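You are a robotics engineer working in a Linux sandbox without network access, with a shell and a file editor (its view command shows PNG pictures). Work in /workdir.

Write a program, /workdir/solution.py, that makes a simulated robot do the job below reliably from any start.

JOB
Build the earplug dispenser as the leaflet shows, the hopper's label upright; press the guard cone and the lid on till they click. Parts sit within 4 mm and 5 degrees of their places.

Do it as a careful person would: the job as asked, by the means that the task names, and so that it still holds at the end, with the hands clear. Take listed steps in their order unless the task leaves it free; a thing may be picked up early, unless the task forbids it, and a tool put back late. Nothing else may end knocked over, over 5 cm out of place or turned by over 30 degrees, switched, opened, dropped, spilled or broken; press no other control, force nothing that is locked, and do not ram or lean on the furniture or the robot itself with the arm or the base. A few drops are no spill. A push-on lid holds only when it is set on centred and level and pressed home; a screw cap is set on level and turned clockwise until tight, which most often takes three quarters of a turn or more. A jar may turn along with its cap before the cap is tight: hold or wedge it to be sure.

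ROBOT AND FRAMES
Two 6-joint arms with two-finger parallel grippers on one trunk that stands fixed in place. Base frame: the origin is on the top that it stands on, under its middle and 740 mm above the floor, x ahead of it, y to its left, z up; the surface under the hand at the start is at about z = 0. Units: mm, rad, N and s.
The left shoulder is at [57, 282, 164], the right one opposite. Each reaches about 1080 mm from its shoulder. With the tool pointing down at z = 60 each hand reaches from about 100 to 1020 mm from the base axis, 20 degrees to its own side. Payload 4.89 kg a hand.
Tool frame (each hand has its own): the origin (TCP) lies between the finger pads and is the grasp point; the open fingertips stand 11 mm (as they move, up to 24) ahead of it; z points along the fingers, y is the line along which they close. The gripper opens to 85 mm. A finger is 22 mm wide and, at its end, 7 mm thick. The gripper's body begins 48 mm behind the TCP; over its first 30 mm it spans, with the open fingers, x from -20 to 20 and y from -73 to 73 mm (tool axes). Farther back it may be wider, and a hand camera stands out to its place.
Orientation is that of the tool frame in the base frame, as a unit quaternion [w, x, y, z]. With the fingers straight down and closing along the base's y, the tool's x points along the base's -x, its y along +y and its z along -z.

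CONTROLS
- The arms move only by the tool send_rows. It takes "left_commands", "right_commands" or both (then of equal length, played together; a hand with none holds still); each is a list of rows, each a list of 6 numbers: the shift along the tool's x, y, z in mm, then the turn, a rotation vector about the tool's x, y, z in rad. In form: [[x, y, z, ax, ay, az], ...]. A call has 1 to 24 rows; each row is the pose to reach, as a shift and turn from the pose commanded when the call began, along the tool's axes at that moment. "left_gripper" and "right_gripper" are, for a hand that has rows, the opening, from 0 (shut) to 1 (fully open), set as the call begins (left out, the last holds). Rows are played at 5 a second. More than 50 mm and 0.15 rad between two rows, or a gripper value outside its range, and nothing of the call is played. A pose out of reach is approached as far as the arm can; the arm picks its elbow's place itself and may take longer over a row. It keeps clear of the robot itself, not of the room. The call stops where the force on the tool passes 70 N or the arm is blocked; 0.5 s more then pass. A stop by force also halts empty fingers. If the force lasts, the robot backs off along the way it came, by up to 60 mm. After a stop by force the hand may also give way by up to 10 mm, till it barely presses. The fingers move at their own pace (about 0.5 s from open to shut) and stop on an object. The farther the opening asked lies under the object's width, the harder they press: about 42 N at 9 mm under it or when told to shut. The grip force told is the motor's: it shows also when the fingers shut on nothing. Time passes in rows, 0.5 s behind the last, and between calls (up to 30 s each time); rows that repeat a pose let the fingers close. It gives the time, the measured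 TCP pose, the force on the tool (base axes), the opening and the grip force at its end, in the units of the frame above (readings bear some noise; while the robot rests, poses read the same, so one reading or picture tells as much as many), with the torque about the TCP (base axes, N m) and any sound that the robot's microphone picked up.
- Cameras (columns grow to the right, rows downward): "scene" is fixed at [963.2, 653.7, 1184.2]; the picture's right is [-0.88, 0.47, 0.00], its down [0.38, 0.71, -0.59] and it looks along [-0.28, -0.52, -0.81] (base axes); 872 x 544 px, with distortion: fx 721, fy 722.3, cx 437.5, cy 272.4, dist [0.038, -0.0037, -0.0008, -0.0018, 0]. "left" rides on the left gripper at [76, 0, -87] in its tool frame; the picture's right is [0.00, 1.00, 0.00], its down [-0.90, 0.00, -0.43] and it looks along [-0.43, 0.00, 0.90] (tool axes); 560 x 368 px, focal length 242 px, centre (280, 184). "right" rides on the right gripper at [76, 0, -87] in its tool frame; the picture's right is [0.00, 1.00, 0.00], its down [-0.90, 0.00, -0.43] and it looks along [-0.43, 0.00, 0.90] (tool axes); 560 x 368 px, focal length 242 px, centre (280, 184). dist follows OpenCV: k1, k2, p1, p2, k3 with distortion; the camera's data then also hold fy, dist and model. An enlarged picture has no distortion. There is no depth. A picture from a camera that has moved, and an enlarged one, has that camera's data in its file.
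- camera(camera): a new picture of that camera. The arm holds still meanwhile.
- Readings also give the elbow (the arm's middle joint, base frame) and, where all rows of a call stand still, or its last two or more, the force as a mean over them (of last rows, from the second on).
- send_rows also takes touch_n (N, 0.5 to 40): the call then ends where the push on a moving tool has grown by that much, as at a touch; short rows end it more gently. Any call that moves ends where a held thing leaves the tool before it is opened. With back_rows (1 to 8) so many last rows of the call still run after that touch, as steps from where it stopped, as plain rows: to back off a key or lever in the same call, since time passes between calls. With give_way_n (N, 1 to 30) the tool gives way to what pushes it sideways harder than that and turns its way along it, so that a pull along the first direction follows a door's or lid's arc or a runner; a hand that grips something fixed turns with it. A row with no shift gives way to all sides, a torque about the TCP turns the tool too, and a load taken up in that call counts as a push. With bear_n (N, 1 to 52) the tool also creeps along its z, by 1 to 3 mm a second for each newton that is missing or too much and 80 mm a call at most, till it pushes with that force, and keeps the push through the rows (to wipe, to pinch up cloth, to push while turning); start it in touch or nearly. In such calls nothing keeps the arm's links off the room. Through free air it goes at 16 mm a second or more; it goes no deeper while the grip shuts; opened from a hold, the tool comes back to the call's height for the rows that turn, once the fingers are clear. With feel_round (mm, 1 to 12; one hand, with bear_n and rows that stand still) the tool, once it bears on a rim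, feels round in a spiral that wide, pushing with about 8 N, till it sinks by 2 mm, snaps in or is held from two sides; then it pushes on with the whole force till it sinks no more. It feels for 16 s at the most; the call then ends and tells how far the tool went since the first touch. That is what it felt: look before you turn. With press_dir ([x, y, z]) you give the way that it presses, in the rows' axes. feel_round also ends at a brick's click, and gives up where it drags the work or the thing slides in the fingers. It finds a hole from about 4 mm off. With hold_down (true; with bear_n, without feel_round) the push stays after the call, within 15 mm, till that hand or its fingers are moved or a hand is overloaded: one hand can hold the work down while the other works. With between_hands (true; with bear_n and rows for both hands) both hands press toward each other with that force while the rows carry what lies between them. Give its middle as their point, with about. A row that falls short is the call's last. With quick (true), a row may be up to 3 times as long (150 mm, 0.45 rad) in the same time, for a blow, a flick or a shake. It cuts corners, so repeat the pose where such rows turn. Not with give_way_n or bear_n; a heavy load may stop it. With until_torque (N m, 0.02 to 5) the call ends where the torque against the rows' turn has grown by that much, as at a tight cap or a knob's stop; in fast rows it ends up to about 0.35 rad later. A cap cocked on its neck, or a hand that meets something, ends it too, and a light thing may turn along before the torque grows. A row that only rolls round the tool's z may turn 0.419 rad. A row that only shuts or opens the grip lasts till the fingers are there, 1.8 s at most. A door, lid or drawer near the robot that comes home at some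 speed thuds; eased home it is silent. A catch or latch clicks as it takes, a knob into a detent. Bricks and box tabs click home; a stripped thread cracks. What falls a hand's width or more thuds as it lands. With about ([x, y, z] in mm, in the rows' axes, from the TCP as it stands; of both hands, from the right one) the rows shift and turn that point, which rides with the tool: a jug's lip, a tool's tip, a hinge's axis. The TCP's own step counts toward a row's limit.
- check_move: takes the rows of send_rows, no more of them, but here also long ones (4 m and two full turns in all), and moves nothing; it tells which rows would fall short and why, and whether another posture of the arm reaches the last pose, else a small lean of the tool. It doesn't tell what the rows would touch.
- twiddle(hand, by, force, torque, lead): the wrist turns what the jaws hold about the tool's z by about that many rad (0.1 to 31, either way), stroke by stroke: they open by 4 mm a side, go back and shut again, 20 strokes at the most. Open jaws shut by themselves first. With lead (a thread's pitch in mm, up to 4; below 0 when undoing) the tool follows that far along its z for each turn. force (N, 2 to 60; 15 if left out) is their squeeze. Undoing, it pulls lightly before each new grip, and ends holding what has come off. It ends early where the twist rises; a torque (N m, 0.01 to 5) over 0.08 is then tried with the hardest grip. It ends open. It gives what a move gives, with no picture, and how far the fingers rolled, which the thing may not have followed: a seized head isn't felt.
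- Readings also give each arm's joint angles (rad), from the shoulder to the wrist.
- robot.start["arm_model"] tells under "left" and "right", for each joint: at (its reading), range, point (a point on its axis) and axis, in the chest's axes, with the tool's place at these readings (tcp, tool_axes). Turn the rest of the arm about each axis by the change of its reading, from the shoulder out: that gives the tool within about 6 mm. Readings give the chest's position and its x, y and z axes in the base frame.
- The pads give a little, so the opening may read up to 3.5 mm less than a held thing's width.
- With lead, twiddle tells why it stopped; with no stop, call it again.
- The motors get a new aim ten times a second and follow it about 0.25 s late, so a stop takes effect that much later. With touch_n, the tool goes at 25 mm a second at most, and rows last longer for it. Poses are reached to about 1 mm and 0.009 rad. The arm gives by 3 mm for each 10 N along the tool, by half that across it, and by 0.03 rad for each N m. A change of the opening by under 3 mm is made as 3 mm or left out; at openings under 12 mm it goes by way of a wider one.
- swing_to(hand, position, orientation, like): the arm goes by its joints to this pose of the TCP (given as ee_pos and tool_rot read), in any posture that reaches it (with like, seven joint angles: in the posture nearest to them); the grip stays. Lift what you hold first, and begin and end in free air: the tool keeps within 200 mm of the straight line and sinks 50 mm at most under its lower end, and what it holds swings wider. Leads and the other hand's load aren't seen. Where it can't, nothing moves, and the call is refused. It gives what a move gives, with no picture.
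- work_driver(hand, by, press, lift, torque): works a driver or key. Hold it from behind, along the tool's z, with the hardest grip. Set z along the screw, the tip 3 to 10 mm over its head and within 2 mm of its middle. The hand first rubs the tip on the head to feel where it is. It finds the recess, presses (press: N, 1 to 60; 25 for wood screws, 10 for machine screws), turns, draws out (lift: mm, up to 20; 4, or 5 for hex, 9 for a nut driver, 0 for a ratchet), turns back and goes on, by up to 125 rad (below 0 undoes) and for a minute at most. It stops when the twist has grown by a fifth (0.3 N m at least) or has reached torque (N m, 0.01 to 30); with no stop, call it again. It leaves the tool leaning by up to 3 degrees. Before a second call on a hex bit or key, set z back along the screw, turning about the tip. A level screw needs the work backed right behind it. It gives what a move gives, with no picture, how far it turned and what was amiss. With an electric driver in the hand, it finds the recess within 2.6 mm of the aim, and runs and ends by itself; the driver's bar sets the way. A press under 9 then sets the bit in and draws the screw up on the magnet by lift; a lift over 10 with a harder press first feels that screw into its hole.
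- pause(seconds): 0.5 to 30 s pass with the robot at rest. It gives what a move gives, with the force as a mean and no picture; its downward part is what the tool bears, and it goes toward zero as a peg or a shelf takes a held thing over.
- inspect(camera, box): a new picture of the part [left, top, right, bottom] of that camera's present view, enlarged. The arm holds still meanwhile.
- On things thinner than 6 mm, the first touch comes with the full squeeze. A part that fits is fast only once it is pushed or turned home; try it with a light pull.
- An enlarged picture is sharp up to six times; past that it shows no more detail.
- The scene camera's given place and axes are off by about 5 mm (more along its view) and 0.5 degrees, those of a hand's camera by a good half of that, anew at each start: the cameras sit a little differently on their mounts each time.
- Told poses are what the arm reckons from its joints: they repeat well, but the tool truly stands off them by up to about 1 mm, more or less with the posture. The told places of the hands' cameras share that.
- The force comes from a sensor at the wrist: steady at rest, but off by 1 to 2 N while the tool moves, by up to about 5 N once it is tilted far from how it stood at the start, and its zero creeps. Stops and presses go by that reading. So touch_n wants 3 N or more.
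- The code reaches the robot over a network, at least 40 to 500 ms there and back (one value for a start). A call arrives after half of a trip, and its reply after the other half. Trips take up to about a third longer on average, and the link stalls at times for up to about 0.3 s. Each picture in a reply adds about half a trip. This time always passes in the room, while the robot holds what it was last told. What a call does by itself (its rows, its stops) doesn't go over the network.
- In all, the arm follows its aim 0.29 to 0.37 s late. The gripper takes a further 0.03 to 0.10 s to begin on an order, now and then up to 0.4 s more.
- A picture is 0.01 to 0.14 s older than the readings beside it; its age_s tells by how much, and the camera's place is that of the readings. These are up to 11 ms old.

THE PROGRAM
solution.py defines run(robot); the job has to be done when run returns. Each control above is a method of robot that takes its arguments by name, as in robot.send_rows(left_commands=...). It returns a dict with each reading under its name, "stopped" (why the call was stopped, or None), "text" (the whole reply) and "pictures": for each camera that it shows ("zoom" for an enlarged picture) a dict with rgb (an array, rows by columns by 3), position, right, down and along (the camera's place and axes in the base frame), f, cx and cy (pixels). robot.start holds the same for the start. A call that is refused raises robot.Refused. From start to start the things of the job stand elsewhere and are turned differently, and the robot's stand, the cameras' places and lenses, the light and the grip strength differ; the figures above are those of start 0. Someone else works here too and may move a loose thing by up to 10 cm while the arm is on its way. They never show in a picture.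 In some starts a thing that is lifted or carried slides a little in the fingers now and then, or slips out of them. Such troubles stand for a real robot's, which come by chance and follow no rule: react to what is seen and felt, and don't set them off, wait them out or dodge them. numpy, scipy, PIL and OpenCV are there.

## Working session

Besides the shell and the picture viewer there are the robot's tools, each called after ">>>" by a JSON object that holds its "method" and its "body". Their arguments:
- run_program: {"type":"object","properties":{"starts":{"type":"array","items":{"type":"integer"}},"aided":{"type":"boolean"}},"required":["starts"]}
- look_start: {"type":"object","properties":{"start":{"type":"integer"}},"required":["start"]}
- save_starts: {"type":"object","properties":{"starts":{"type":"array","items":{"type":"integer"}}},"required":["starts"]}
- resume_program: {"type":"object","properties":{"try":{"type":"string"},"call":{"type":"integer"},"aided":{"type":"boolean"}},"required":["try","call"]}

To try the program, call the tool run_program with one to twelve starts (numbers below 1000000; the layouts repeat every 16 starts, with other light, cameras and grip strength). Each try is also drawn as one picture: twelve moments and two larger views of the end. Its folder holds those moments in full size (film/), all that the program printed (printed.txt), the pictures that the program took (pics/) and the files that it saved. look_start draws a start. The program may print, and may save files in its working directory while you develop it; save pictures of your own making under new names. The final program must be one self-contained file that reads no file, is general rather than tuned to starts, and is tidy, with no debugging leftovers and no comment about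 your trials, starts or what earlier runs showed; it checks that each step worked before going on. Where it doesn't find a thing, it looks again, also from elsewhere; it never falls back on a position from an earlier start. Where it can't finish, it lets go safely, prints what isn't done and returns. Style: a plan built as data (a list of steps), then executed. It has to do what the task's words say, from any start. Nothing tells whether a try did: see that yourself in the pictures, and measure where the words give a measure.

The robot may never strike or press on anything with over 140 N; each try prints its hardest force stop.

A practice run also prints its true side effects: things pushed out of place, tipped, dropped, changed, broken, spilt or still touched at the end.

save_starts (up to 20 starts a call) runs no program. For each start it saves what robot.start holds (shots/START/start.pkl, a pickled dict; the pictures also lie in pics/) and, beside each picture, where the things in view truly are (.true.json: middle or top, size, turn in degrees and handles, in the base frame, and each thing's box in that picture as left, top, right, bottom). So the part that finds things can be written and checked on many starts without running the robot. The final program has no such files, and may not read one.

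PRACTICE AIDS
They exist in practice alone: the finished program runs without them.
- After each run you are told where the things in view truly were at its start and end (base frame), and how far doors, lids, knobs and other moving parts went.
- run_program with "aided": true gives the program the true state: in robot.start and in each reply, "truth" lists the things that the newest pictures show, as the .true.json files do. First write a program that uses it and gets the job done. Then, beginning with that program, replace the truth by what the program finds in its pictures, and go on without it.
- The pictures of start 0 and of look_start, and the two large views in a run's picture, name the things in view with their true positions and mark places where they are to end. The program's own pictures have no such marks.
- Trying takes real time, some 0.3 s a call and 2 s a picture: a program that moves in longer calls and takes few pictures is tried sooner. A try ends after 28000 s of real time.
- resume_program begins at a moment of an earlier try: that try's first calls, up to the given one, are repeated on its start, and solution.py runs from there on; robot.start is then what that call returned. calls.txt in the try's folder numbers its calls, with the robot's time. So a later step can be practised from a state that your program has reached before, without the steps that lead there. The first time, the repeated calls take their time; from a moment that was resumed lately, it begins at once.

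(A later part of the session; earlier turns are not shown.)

>>> {"method": "run_program", "body": {"starts": [100,101,102,103,104,105,106,107,108,109,110,111]}}

```text
start 100: the program ran to its end; ended at 507 s after 223 calls; force stops 0; side effects: none; picture: runs/034_start100/film.png
truly, at the start (base frame, mm): dispenser foot middle [604.0, 29.0, 18.0], turned -144.0 degrees; dispenser leg middle [634.0, -335.0, 49.0], turned 106.0 degrees; dispenser leg middle [617.0, -277.0, 49.0], turned 106.0 degrees; dispenser leg middle [600.0, -220.0, 49.0], turned 106.0 degrees; catch dish middle [514.0, -227.0, 16.0], turned 106.0 degrees; wheel housing middle [475.0, -345.0, 32.0], turned 106.0 degrees; metering wheel middle [572.0, 222.0, 18.0], turned 80.0 degrees; clear hopper middle [474.0, 371.0, 52.0], turned 53.0 degrees; guard cone middle [591.0, 330.0, 18.0], turned 80.0 degrees; hopper lid middle [454.0, 242.0, 21.0], turned 80.0 degrees; hopper tray middle [513.0, 289.0, 6.0], turned 80.0 degrees; leg tray middle [531.0, -287.0, 12.0], turned 106.0 degrees; leaflet middle [206.0, 94.0, 133.0], turned 95.0 degrees
truly, at the end (base frame, mm): dispenser foot middle [604.0, 29.0, 18.0], turned -144.0 degrees; dispenser leg middle [627.0, 80.0, 59.0], turned 121.0 degrees; dispenser leg middle [548.0, 23.0, 59.0], turned 121.0 degrees; dispenser leg middle [636.0, -17.0, 59.0], turned 101.0 degrees; catch dish middle [604.0, 29.0, 26.0], turned 92.0 degrees; wheel housing middle [593.0, 28.0, 116.0], turned 96.0 degrees; metering wheel middle [603.0, 29.0, 118.0], turned 96.0 degrees; clear hopper middle [603.0, 29.0, 166.0], turned 49.0 degrees; guard cone middle [604.0, 29.0, 146.0], turned 76.0 degrees; hopper lid middle [603.0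, 29.0, 223.0], turned 75.0 degrees; hopper tray middle [513.0, 289.0, 6.0], turned 80.0 degrees; leg tray middle [531.0, -287.0, 12.0], turned 106.0 degrees; leaflet middle [221.0, 99.0, 133.0], turned 91.0 degrees
The dispenser is built.

start 101: the program ran to its end; ended at 548 s after 235 calls; force stops 0; side effects: none; picture: runs/034_start101/film.png
truly, at the start (base frame, mm): dispenser foot middle [505.0, -35.0, 18.0], turned -3.0 degrees; dispenser leg middle [604.0, -367.0, 49.0], turned 84.0 degrees; dispenser leg middle [610.0, -307.0, 49.0], turned 84.0 degrees; dispenser leg middle [616.0, -247.0, 49.0], turned 84.0 degrees; catch dish middle [533.0, -222.0, 16.0], turned 84.0 degrees; wheel housing middle [453.0, -317.0, 32.0], turned 84.0 degrees; metering wheel middle [575.0, 170.0, 18.0], turned 72.0 degrees; clear hopper middle [500.0, 331.0, 52.0], turned 158.0 degrees; guard cone middle [590.0, 282.0, 18.0], turned -102.0 degrees; hopper lid middle [461.0, 207.0, 21.0], turned 72.0 degrees; leg tray middle [527.0, -284.0, 12.0], turned 84.0 degrees; hopper tray middle [526.0, 244.0, 6.0], turned 72.0 degrees; leaflet middle [219.0, 49.0, 133.0], turned 91.0 degrees
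truly, at the end (base frame, mm): dispenser foot middle [505.0, -35.0, 18.0], turned -4.0 degrees; dispenser leg middle [455.0, -60.0, 59.0], turned 70.0 degrees; dispenser leg middle [552.0, -66.0, 59.0], turned 83.0 degrees; dispenser leg middle [509.0, 21.0, 59.0], turned 52.0 degrees; catch dish middle [506.0, -35.0, 26.0], turned 111.0 degrees; wheel housing middle [496.0, -40.0, 116.0], turned 117.0 degrees; metering wheel middle [505.0, -35.0, 118.0], turned 56.0 degrees; clear hopper middle [505.0, -35.0, 166.0], turned 155.0 degrees; guard cone middle [505.0, -35.0, 146.0], turned -106.0 degrees; hopper lid middle [505.0, -35.0, 223.0], turned 72.0 degrees; leg tray middle [527.0, -284.0, 12.0], turned 84.0 degrees; hopper tray middle [526.0, 244.0, 6.0], turned 72.0 degrees; leaflet middle [219.0, 49.0, 133.0], turned 91.0 degrees
The dispenser is built.

start 102: the program ran to its end; ended at 541 s after 229 calls; force stops 0; side effects: none; picture: runs/034_start102/film.png
truly, at the start (base frame, mm): dispenser foot middle [471.0, 70.0, 18.0], turned 80.0 degrees; dispenser leg middle [578.0, -292.0, 49.0], turned 84.0 degrees; dispenser leg middle [584.0, -233.0, 49.0], turned 84.0 degrees; dispenser leg middle [590.0, -173.0, 49.0], turned 84.0 degrees; catch dish middle [507.0, -148.0, 16.0], turned 84.0 degrees; wheel housing middle [427.0, -243.0, 32.0], turned 84.0 degrees; metering wheel middle [577.0, 286.0, 18.0], turned 98.0 degrees; clear hopper middle [429.0, 374.0, 52.0], turned 98.0 degrees; guard cone middle [520.0, 385.0, 18.0], turned -71.0 degrees; hopper lid middle [458.0, 269.0, 21.0], turned 98.0 degrees; leg tray middle [501.0, -210.0, 12.0], turned 84.0 degrees; hopper tray middle [500.0, 331.0, 6.0], turned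 98.0 degrees; leaflet middle [189.0, 37.0, 133.0], turned 99.0 degrees
truly, at the end (base frame, mm): dispenser foot middle [471.0, 70.0, 18.0], turned 80.0 degrees; dispenser leg middle [416.0, 80.0, 59.0], turned 64.0 degrees; dispenser leg middle [490.0, 17.0, 59.0], turned 83.0 degrees; dispenser leg middle [507.0, 113.0, 59.0], turned 54.0 degrees; catch dish middle [472.0, 70.0, 26.0], turned 74.0 degrees; wheel housing middle [461.0, 72.0, 116.0], turned 80.0 degrees; metering wheel middle [471.0, 70.0, 118.0], turned 80.0 degrees; clear hopper middle [471.0, 70.0, 166.0], turned 97.0 degrees; guard cone middle [472.0, 70.0, 146.0], turned -51.0 degrees; hopper lid middle [471.0, 70.0, 223.0], turned 98.0 degrees; hopper tray middle [500.0, 331.0, 6.0], turned 98.0 degrees; leg tray middle [501.0, -210.0, 12.0], turned 84.0 degrees; leaflet middle [216.0, 36.0, 133.0], turned 93.0 degrees
The dispenser is built.

start 103: the program ran to its end; ended at 539 s after 223 calls; force stops 0; side effects: none; picture: runs/034_start103/film.png
truly, at the start (base frame, mm): dispenser foot middle [523.0, -30.0, 18.0], turned 12.0 degrees; dispenser leg middle [594.0, -377.0, 49.0], turned 79.0 degrees; dispenser leg middle [605.0, -318.0, 49.0], turned 79.0 degrees; dispenser leg middle [617.0, -259.0, 49.0], turned 79.0 degrees; catch dish middle [536.0, -226.0, 16.0], turned 79.0 degrees; wheel housing middle [448.0, -313.0, 32.0], turned 79.0 degrees; metering wheel middle [588.0, 175.0, 18.0], turned 79.0 degrees; clear hopper middle [475.0, 305.0, 52.0], turned 79.0 degrees; guard cone middle [580.0, 284.0, 18.0], turned -14.0 degrees; hopper lid middle [470.0, 196.0, 21.0], turned 79.0 degrees; leg tray middle [525.0, -287.0, 12.0], turned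 79.0 degrees; hopper tray middle [529.0, 242.0, 6.0], turned 79.0 degrees; leaflet middle [213.0, -100.0, 133.0], turned 80.0 degrees
truly, at the end (base frame, mm): dispenser foot middle [523.0, -30.0, 18.0], turned 12.0 degrees; dispenser leg middle [481.0, -67.0, 59.0], turned 60.0 degrees; dispenser leg middle [576.0, -47.0, 59.0], turned 80.0 degrees; dispenser leg middle [511.0, 25.0, 59.0], turned 51.0 degrees; catch dish middle [523.0, -30.0, 26.0], turned 60.0 degrees; wheel housing middle [515.0, -36.0, 116.0], turned 132.0 degrees; metering wheel middle [523.0, -29.0, 118.0], turned 71.0 degrees; clear hopper middle [523.0, -30.0, 166.0], turned 81.0 degrees; guard cone middle [523.0, -29.0, 146.0], turned -13.0 degrees; hopper lid middle [523.0, -30.0, 223.0], turned 81.0 degrees; leg tray middle [525.0, -287.0, 12.0], turned 79.0 degrees; hopper tray middle [529.0, 242.0, 6.0], turned 79.0 degrees; leaflet middle [233.0, -111.0, 133.0], turned 86.0 degrees
The dispenser is built.

start 104: the program ran to its end; ended at 475 s after 222 calls; force stops 0; side effects: none; picture: runs/034_start104/film.png
truly, at the start (base frame, mm): dispenser foot middle [545.0, 8.0, 18.0], turned 162.0 degrees; dispenser leg middle [596.0, -345.0, 49.0], turned 76.0 degrees; dispenser leg middle [611.0, -286.0, 49.0], turned 76.0 degrees; dispenser leg middle [625.0, -228.0, 49.0], turned 76.0 degrees; catch dish middle [547.0, -191.0, 16.0], turned 76.0 degrees; wheel housing middle [454.0, -273.0, 32.0], turned 76.0 degrees; metering wheel middle [615.0, 186.0, 18.0], turned 84.0 degrees; clear hopper middle [492.0, 306.0, 52.0], turned 84.0 degrees; guard cone middle [598.0, 299.0, 18.0], turned -95.0 degrees; hopper lid middle [496.0, 197.0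, 21.0], turned 84.0 degrees; hopper tray middle [551.0, 248.0, 6.0], turned 84.0 degrees; leg tray middle [532.0, -251.0, 12.0], turned 76.0 degrees; leaflet middle [214.0, 47.0, 133.0], turned 97.0 degrees
truly, at the end (base frame, mm): dispenser foot middle [545.0, 8.0, 18.0], turned 162.0 degrees; dispenser leg middle [528.0, -45.0, 59.0], turned 58.0 degrees; dispenser leg middle [600.0, 19.0, 59.0], turned 80.0 degrees; dispenser leg middle [508.0, 50.0, 59.0], turned 58.0 degrees; catch dish middle [545.0, 8.0, 26.0], turned 88.0 degrees; wheel housing middle [539.0, 15.0, 116.0], turned 42.0 degrees; metering wheel middle [545.0, 7.0, 118.0], turned 102.0 degrees; clear hopper middle [546.0, 8.0, 166.0], turned 86.0 degrees; guard cone middle [546.0, 8.0, 146.0], turned -103.0 degrees; hopper lid middle [546.0, 8.0, 223.0], turned 86.0 degrees; leg tray middle [532.0, -251.0, 12.0], turned 76.0 degrees; hopper tray middle [551.0, 248.0, 6.0], turned 84.0 degrees; leaflet middle [215.0, 47.0, 133.0], turned 97.0 degrees
The dispenser is built.

start 105: the program ran to its end; ended at 690 s after 276 calls; force stops 0; side effects: none; picture: runs/034_start105/film.png
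truly, at the start (base frame, mm): dispenser foot middle [608.0, -22.0, 18.0], turned -166.0 degrees; dispenser leg middle [634.0, -381.0, 49.0], turned 94.0 degrees; dispenser leg middle [630.0, -321.0, 49.0], turned 94.0 degrees; dispenser leg middle [626.0, -262.0, 49.0], turned 94.0 degrees; catch dish middle [540.0, -251.0, 16.0], turned 94.0 degrees; wheel housing middle [477.0, -357.0, 32.0], turned 94.0 degrees; metering wheel middle [584.0, 175.0, 18.0], turned 83.0 degrees; clear hopper middle [462.0, 298.0, 52.0], turned 83.0 degrees; guard cone middle [568.0, 302.0, 18.0], turned 119.0 degrees; hopper lid middle [464.0, 189.0, 21.0], turned 83.0 degrees; leg tray middle [545.0, -312.0, 12.0], turned 94.0 degrees; hopper tray middle [521.0, 238.0, 6.0], turned 83.0 degrees; leaflet middle [215.0, -15.0, 133.0], turned 98.0 degrees
truly, at the end (base frame, mm): dispenser foot middle [608.0, -22.0, 18.0], turned -166.0 degrees; dispenser leg middle [554.0, -6.0, 59.0], turned 52.0 degrees; dispenser leg middle [621.0, -77.0, 59.0], turned 105.0 degrees; dispenser leg middle [648.0, 16.0, 59.0], turned 117.0 degrees; catch dish middle [608.0, -22.0, 26.0], turned 67.0 degrees; wheel housing middle [598.0, -20.0, 116.0], turned 73.0 degrees; metering wheel middle [608.0, -23.0, 118.0], turned 73.0 degrees; clear hopper middle [608.0, -23.0, 166.0], turned 86.0 degrees; guard cone middle [608.0, -22.0, 146.0], turned 133.0 degrees; hopper lid middle [608.0, -23.0, 223.0], turned 87.0 degrees; leg tray middle [545.0, -312.0, 12.0], turned 94.0 degrees; hopper tray middle [521.0, 238.0, 6.0], turned 83.0 degrees; leaflet middle [215.0, -15.0, 133.0], turned 98.0 degrees
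The leg: it slipped out of the fingers.
The dispenser is built.

start 106: the program ran to its end; ended at 484 s after 223 calls; force stops 0; side effects: none; picture: runs/034_start106/film.png
truly, at the start (base frame, mm): dispenser foot middle [595.0, -38.0, 18.0], turned 177.0 degrees; dispenser leg middle [605.0, -375.0, 49.0], turned 94.0 degrees; dispenser leg middle [602.0, -315.0, 49.0], turned 94.0 degrees; dispenser leg middle [598.0, -255.0, 49.0], turned 94.0 degrees; catch dish middle [512.0, -243.0, 16.0], turned 94.0 degrees; wheel housing middle [448.0, -349.0, 32.0], turned 94.0 degrees; metering wheel middle [597.0, 158.0, 18.0], turned 79.0 degrees; clear hopper middle [516.0, 306.0, 52.0], turned -141.0 degrees; guard cone middle [618.0, 266.0, 18.0], turned 79.0 degrees; hopper lid middle [479.0, 180.0, 21.0], turned 79.0 degrees; leg tray middle [516.0, -305.0, 12.0], turned 94.0 degrees; hopper tray middle [539.0, 225.0, 6.0], turned 79.0 degrees; leaflet middle [224.0, -101.0, 133.0], turned 83.0 degrees
truly, at the end (base frame, mm): dispenser foot middle [595.0, -37.0, 18.0], turned 177.0 degrees; dispenser leg middle [644.0, -12.0, 59.0], turned 90.0 degrees; dispenser leg middle [592.0, -93.0, 59.0], turned 121.0 degrees; dispenser leg middle [548.0, -7.0, 59.0], turned 109.0 degrees; catch dish middle [594.0, -37.0, 26.0], turned 111.0 degrees; wheel housing middle [586.0, -32.0, 116.0], turned 57.0 degrees; metering wheel middle [594.0, -38.0, 118.0], turned 57.0 degrees; clear hopper middle [594.0, -37.0, 166.0], turned -144.0 degrees; guard cone middle [595.0, -37.0, 146.0], turned 76.0 degrees; hopper lid middle [594.0, -37.0, 223.0], turned 75.0 degrees; leg tray middle [516.0, -305.0, 12.0], turned 94.0 degrees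; hopper tray middle [539.0, 225.0, 6.0], turned 79.0 degrees; leaflet middle [230.0, -104.0, 133.0], turned 85.0 degrees
The dispenser is built.

start 107: the program ran to its end; ended at 537 s after 247 calls; force stops 0; side effects: none; picture: runs/034_start107/film.png
truly, at the start (base frame, mm): dispenser foot middle [526.0, -32.0, 18.0], turned 141.0 degrees; dispenser leg middle [588.0, -391.0, 49.0], turned 79.0 degrees; dispenser leg middle [600.0, -332.0, 49.0], turned 79.0 degrees; dispenser leg middle [611.0, -273.0, 49.0], turned 79.0 degrees; catch dish middle [531.0, -240.0, 16.0], turned 79.0 degrees; wheel housing middle [442.0, -326.0, 32.0], turned 79.0 degrees; metering wheel middle [598.0, 216.0, 18.0], turned 90.0 degrees; clear hopper middle [463.0, 323.0, 52.0], turned 90.0 degrees; guard cone middle [598.0, 326.0, 18.0], turned 90.0 degrees; hopper lid middle [478.0, 215.0, 21.0], turned 90.0 degrees; leg tray middle [519.0, -301.0, 12.0], turned 79.0 degrees; hopper tray middle [528.0, 271.0, 6.0], turned 90.0 degrees; leaflet middle [210.0, 22.0, 133.0], turned 91.0 degrees
truly, at the end (base frame, mm): dispenser foot middle [526.0, -32.0, 18.0], turned 141.0 degrees; dispenser leg middle [582.0, -41.0, 59.0], turned 80.0 degrees; dispenser leg middle [491.0, -75.0, 59.0], turned 50.0 degrees; dispenser leg middle [507.0, 21.0, 59.0], turned 50.0 degrees; catch dish middle [527.0, -31.0, 26.0], turned 66.0 degrees; wheel housing middle [523.0, -21.0, 116.0], turned 21.0 degrees; metering wheel middle [527.0, -31.0, 118.0], turned 80.0 degrees; clear hopper middle [526.0, -31.0, 166.0], turned 90.0 degrees; guard cone middle [526.0, -31.0, 146.0], turned 90.0 degrees; hopper lid middle [526.0, -31.0, 223.0], turned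 90.0 degrees; leg tray middle [519.0, -301.0, 12.0], turned 79.0 degrees; hopper tray middle [528.0, 271.0, 6.0], turned 90.0 degrees; leaflet middle [210.0, 22.0, 133.0], turned 91.0 degrees
The metering wheel: it did not stay in its seat.
The dispenser is built.

start 108: the program ran to its end; ended at 482 s after 223 calls; force stops 0; side effects: none; picture: runs/034_start108/film.png
truly, at the start (base frame, mm): dispenser foot middle [505.0, 12.0, 18.0], turned -147.0 degrees; dispenser leg middle [620.0, -315.0, 49.0], turned 92.0 degrees; dispenser leg middle [618.0, -255.0, 49.0], turned 92.0 degrees; dispenser leg middle [616.0, -195.0, 49.0], turned 92.0 degrees; catch dish middle [530.0, -181.0, 16.0], turned 92.0 degrees; wheel housing middle [464.0, -286.0, 32.0], turned 92.0 degrees; metering wheel middle [596.0, 247.0, 18.0], turned 95.0 degrees; clear hopper middle [498.0, 355.0, 52.0], turned 104.0 degrees; guard cone middle [600.0, 353.0, 18.0], turned 101.0 degrees; hopper lid middle [477.0, 236.0, 21.0], turned 95.0 degrees; hopper tray middle [522.0, 296.0, 6.0], turned 95.0 degrees; leg tray middle [533.0, -243.0, 12.0], turned 92.0 degrees; leaflet middle [230.0, -71.0, 133.0], turned 82.0 degrees
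truly, at the end (base frame, mm): dispenser foot middle [505.0, 12.0, 18.0], turned -147.0 degrees; dispenser leg middle [535.0, -35.0, 59.0], turned 96.0 degrees; dispenser leg middle [449.0, 9.0, 59.0], turned 126.0 degrees; dispenser leg middle [530.0, 62.0, 59.0], turned 126.0 degrees; catch dish middle [505.0, 12.0, 26.0], turned 85.0 degrees; wheel housing middle [495.0, 11.0, 116.0], turned 93.0 degrees; metering wheel middle [505.0, 12.0, 118.0], turned 93.0 degrees; clear hopper middle [506.0, 12.0, 166.0], turned 107.0 degrees; guard cone middle [505.0, 12.0, 146.0], turned 84.0 degrees; hopper lid middle [506.0, 12.0, 223.0], turned 98.0 degrees; hopper tray middle [522.0, 296.0, 6.0], turned 95.0 degrees; leg tray middle [533.0, -243.0, 12.0], turned 92.0 degrees; leaflet middle [230.0, -71.0, 133.0], turned 82.0 degrees
The dispenser is built.

start 109: the program ran to its end; ended at 531 s after 225 calls; force stops 0; side effects: none; picture: runs/034_start109/film.png
truly, at the start (base frame, mm): dispenser foot middle [523.0, -95.0, 18.0], turned -108.0 degrees; dispenser leg middle [613.0, -416.0, 49.0], turned 86.0 degrees; dispenser leg middle [617.0, -356.0, 49.0], turned 86.0 degrees; dispenser leg middle [622.0, -296.0, 49.0], turned 86.0 degrees; catch dish middle [538.0, -273.0, 16.0], turned 86.0 degrees; wheel housing middle [460.0, -369.0, 32.0], turned 86.0 degrees; metering wheel middle [590.0, 140.0, 18.0], turned 99.0 degrees; clear hopper middle [491.0, 254.0, 52.0], turned -172.0 degrees; guard cone middle [574.0, 249.0, 18.0], turned 99.0 degrees; hopper lid middle [472.0, 121.0, 21.0], turned 99.0 degrees; hopper tray middle [513.0, 184.0, 6.0], turned 99.0 degrees; leg tray middle [534.0, -335.0, 12.0], turned 86.0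 degrees; leaflet middle [199.0, -21.0, 133.0], turned 79.0 degrees
truly, at the end (base frame, mm): dispenser foot middle [523.0, -95.0, 18.0], turned -108.0 degrees; dispenser leg middle [511.0, -40.0, 59.0], turned 69.0 degrees; dispenser leg middle [576.0, -112.0, 59.0], turned 88.0 degrees; dispenser leg middle [482.0, -132.0, 59.0], turned 119.0 degrees; catch dish middle [524.0, -95.0, 26.0], turned 68.0 degrees; wheel housing middle [515.0, -102.0, 116.0], turned 132.0 degrees; metering wheel middle [523.0, -94.0, 118.0], turned 73.0 degrees; clear hopper middle [524.0, -95.0, 166.0], turned -174.0 degrees; guard cone middle [523.0, -95.0, 146.0], turned 71.0 degrees; hopper lid middle [524.0, -95.0, 223.0], turned 104.0 degrees; leg tray middle [534.0, -335.0, 12.0], turned 86.0 degrees; hopper tray middle [513.0, 184.0, 6.0], turned 99.0 degrees; leaflet middle [221.0, -23.0, 133.0], turned 84.0 degrees
The dispenser is built.

start 110: the program ran to its end; ended at 519 s after 223 calls; force stops 0; side effects: none; picture: runs/034_start110/film.png
truly, at the start (base frame, mm): dispenser foot middle [513.0, -45.0, 18.0], turned -147.0 degrees; dispenser leg middle [651.0, -380.0, 49.0], turned 90.0 degrees; dispenser leg middle [652.0, -320.0, 49.0], turned 90.0 degrees; dispenser leg middle [652.0, -260.0, 49.0], turned 90.0 degrees; catch dish middle [567.0, -243.0, 16.0], turned 90.0 degrees; wheel housing middle [496.0, -344.0, 32.0], turned 90.0 degrees; metering wheel middle [593.0, 181.0, 18.0], turned 89.0 degrees; clear hopper middle [477.0, 310.0, 52.0], turned -92.0 degrees; guard cone middle [595.0, 291.0, 18.0], turned 89.0 degrees; hopper lid middle [473.0, 183.0, 21.0], turned 89.0 degrees; leg tray middle [567.0, -305.0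, 12.0], turned 90.0 degrees; hopper tray middle [524.0, 238.0, 6.0], turned 89.0 degrees; leaflet middle [237.0, -30.0, 133.0], turned 97.0 degrees
truly, at the end (base frame, mm): dispenser foot middle [513.0, -45.0, 18.0], turned -147.0 degrees; dispenser leg middle [457.0, -47.0, 59.0], turned 63.0 degrees; dispenser leg middle [543.0, -91.0, 59.0], turned 93.0 degrees; dispenser leg middle [538.0, 5.0, 59.0], turned 123.0 degrees; catch dish middle [513.0, -45.0, 26.0], turned 82.0 degrees; wheel housing middle [502.0, -45.0, 116.0], turned 93.0 degrees; metering wheel middle [512.0, -45.0, 118.0], turned 93.0 degrees; clear hopper middle [512.0, -44.0, 166.0], turned -89.0 degrees; guard cone middle [513.0, -45.0, 146.0], turned 92.0 degrees; hopper lid middle [512.0, -44.0, 223.0], turned 92.0 degrees; hopper tray middle [524.0, 238.0, 6.0], turned 89.0 degrees; leg tray middle [567.0, -305.0, 12.0], turned 90.0 degrees; leaflet middle [237.0, -30.0, 133.0], turned 97.0 degrees
The dispenser is built.

start 111: the program ran to its end; ended at 489 s after 223 calls; force stops 0; side effects: none; picture: runs/034_start111/film.png
truly, at the start (base frame, mm): dispenser foot middle [630.0, -6.0, 18.0], turned -61.0 degrees; dispenser leg middle [614.0, -331.0, 49.0], turned 105.0 degrees; dispenser leg middle [598.0, -273.0, 49.0], turned 105.0 degrees; dispenser leg middle [583.0, -215.0, 49.0], turned 105.0 degrees; catch dish middle [496.0, -220.0, 16.0], turned 105.0 degrees; wheel housing middle [455.0, -337.0, 32.0], turned 105.0 degrees; metering wheel middle [615.0, 256.0, 18.0], turned 104.0 degrees; clear hopper middle [469.0, 341.0, 52.0], turned 140.0 degrees; guard cone middle [561.0, 390.0, 18.0], turned 99.0 degrees; hopper lid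 middle [499.0, 225.0, 21.0], turned 104.0 degrees; leg tray middle [512.0, -280.0, 12.0], turned 105.0 degrees; hopper tray middle [533.0, 292.0, 6.0], turned 104.0 degrees; leaflet middle [204.0, -33.0, 133.0], turned 84.0 degrees
truly, at the end (base frame, mm): dispenser foot middle [630.0, -6.0, 18.0], turned -61.0 degrees; dispenser leg middle [582.0, 23.0, 59.0], turned 124.0 degrees; dispenser leg middle [628.0, -62.0, 59.0], turned 124.0 degrees; dispenser leg middle [679.0, 20.0, 59.0], turned 104.0 degrees; catch dish middle [630.0, -5.0, 26.0], turned 53.0 degrees; wheel housing middle [621.0, -1.0, 116.0], turned 59.0 degrees; metering wheel middle [630.0, -7.0, 118.0], turned 119.0 degrees; clear hopper middle [630.0, -6.0, 166.0], turned 138.0 degrees; guard cone middle [630.0, -6.0, 146.0], turned 98.0 degrees; hopper lid middle [630.0, -6.0, 223.0], turned 103.0 degrees; leg tray middle [512.0, -280.0, 12.0], turned 105.0 degrees; hopper tray middle [533.0, 292.0, 6.0], turned 104.0 degrees; leaflet middle [205.0, -33.0, 133.0], turned 84.0 degrees
The dispenser is built.
```

```bash
cd /workdir && cmp solution.py runs/034_start100/solution.py && cp solution.py dev/solution_v3_verified.txt && rm -rf dev/src_v3 && cp -r src dev/src_v3 && echo saved; cat runs/034_start105/printed.txt
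```

```text
saved
The leg: it slipped out of the fingers.
The dispenser is built.
```

View /workdir/runs/034_start105/film.png

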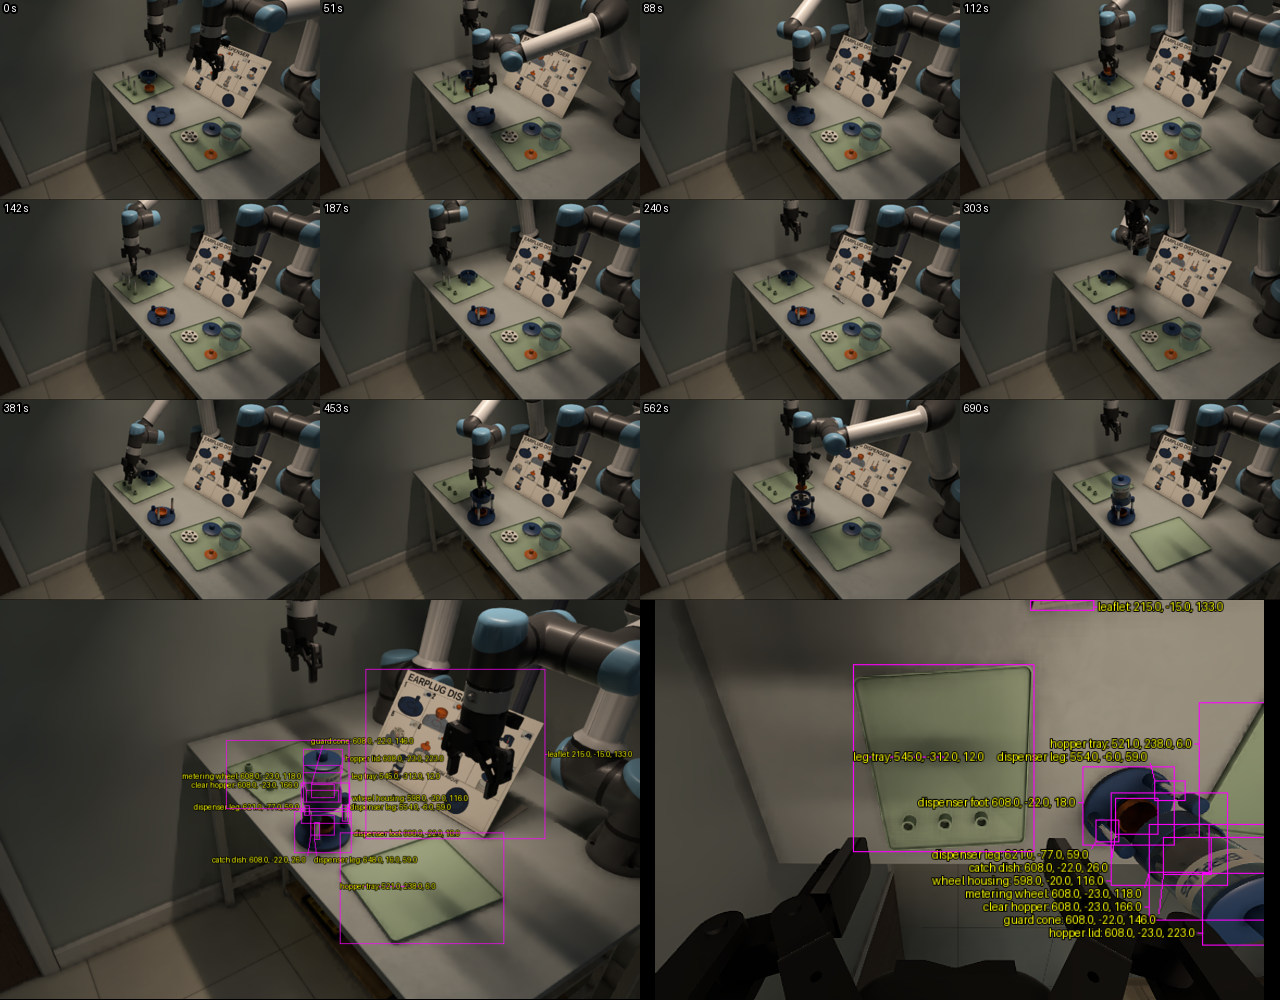

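```bash
cd /workdir && cmp solution.py dev/solution_v3_verified.txt && echo same && wc -l solution.py && ls && ls dev | head -80
```

```text
same
1184 solution.py
dev
pics
runs
shots
solution.py
src
start0
view
5_job_v1.txt
base.py
clear.py
clear2.py
clear3.py
clear4.py
drops.sh
geo.py
held.py
hook.py
layouts.npy
leaf.py
legs.sh
lg.sh
ly.pkl
ly.py
ly2.py
ly3.py
ly4.py
lyp.pkl
mc.py
mc2.py
mk.sh
mo14.pkl
mont.py
rep.py
solution_v2.txt
solution_v2_verified.txt
solution_v3_verified.txt
src_v2
src_v3
sum.sh
t1.py
t2.py
t3.py
t4.py
t5.py
t6.py
t7.py
v1.py
v2.py
wall.py
```

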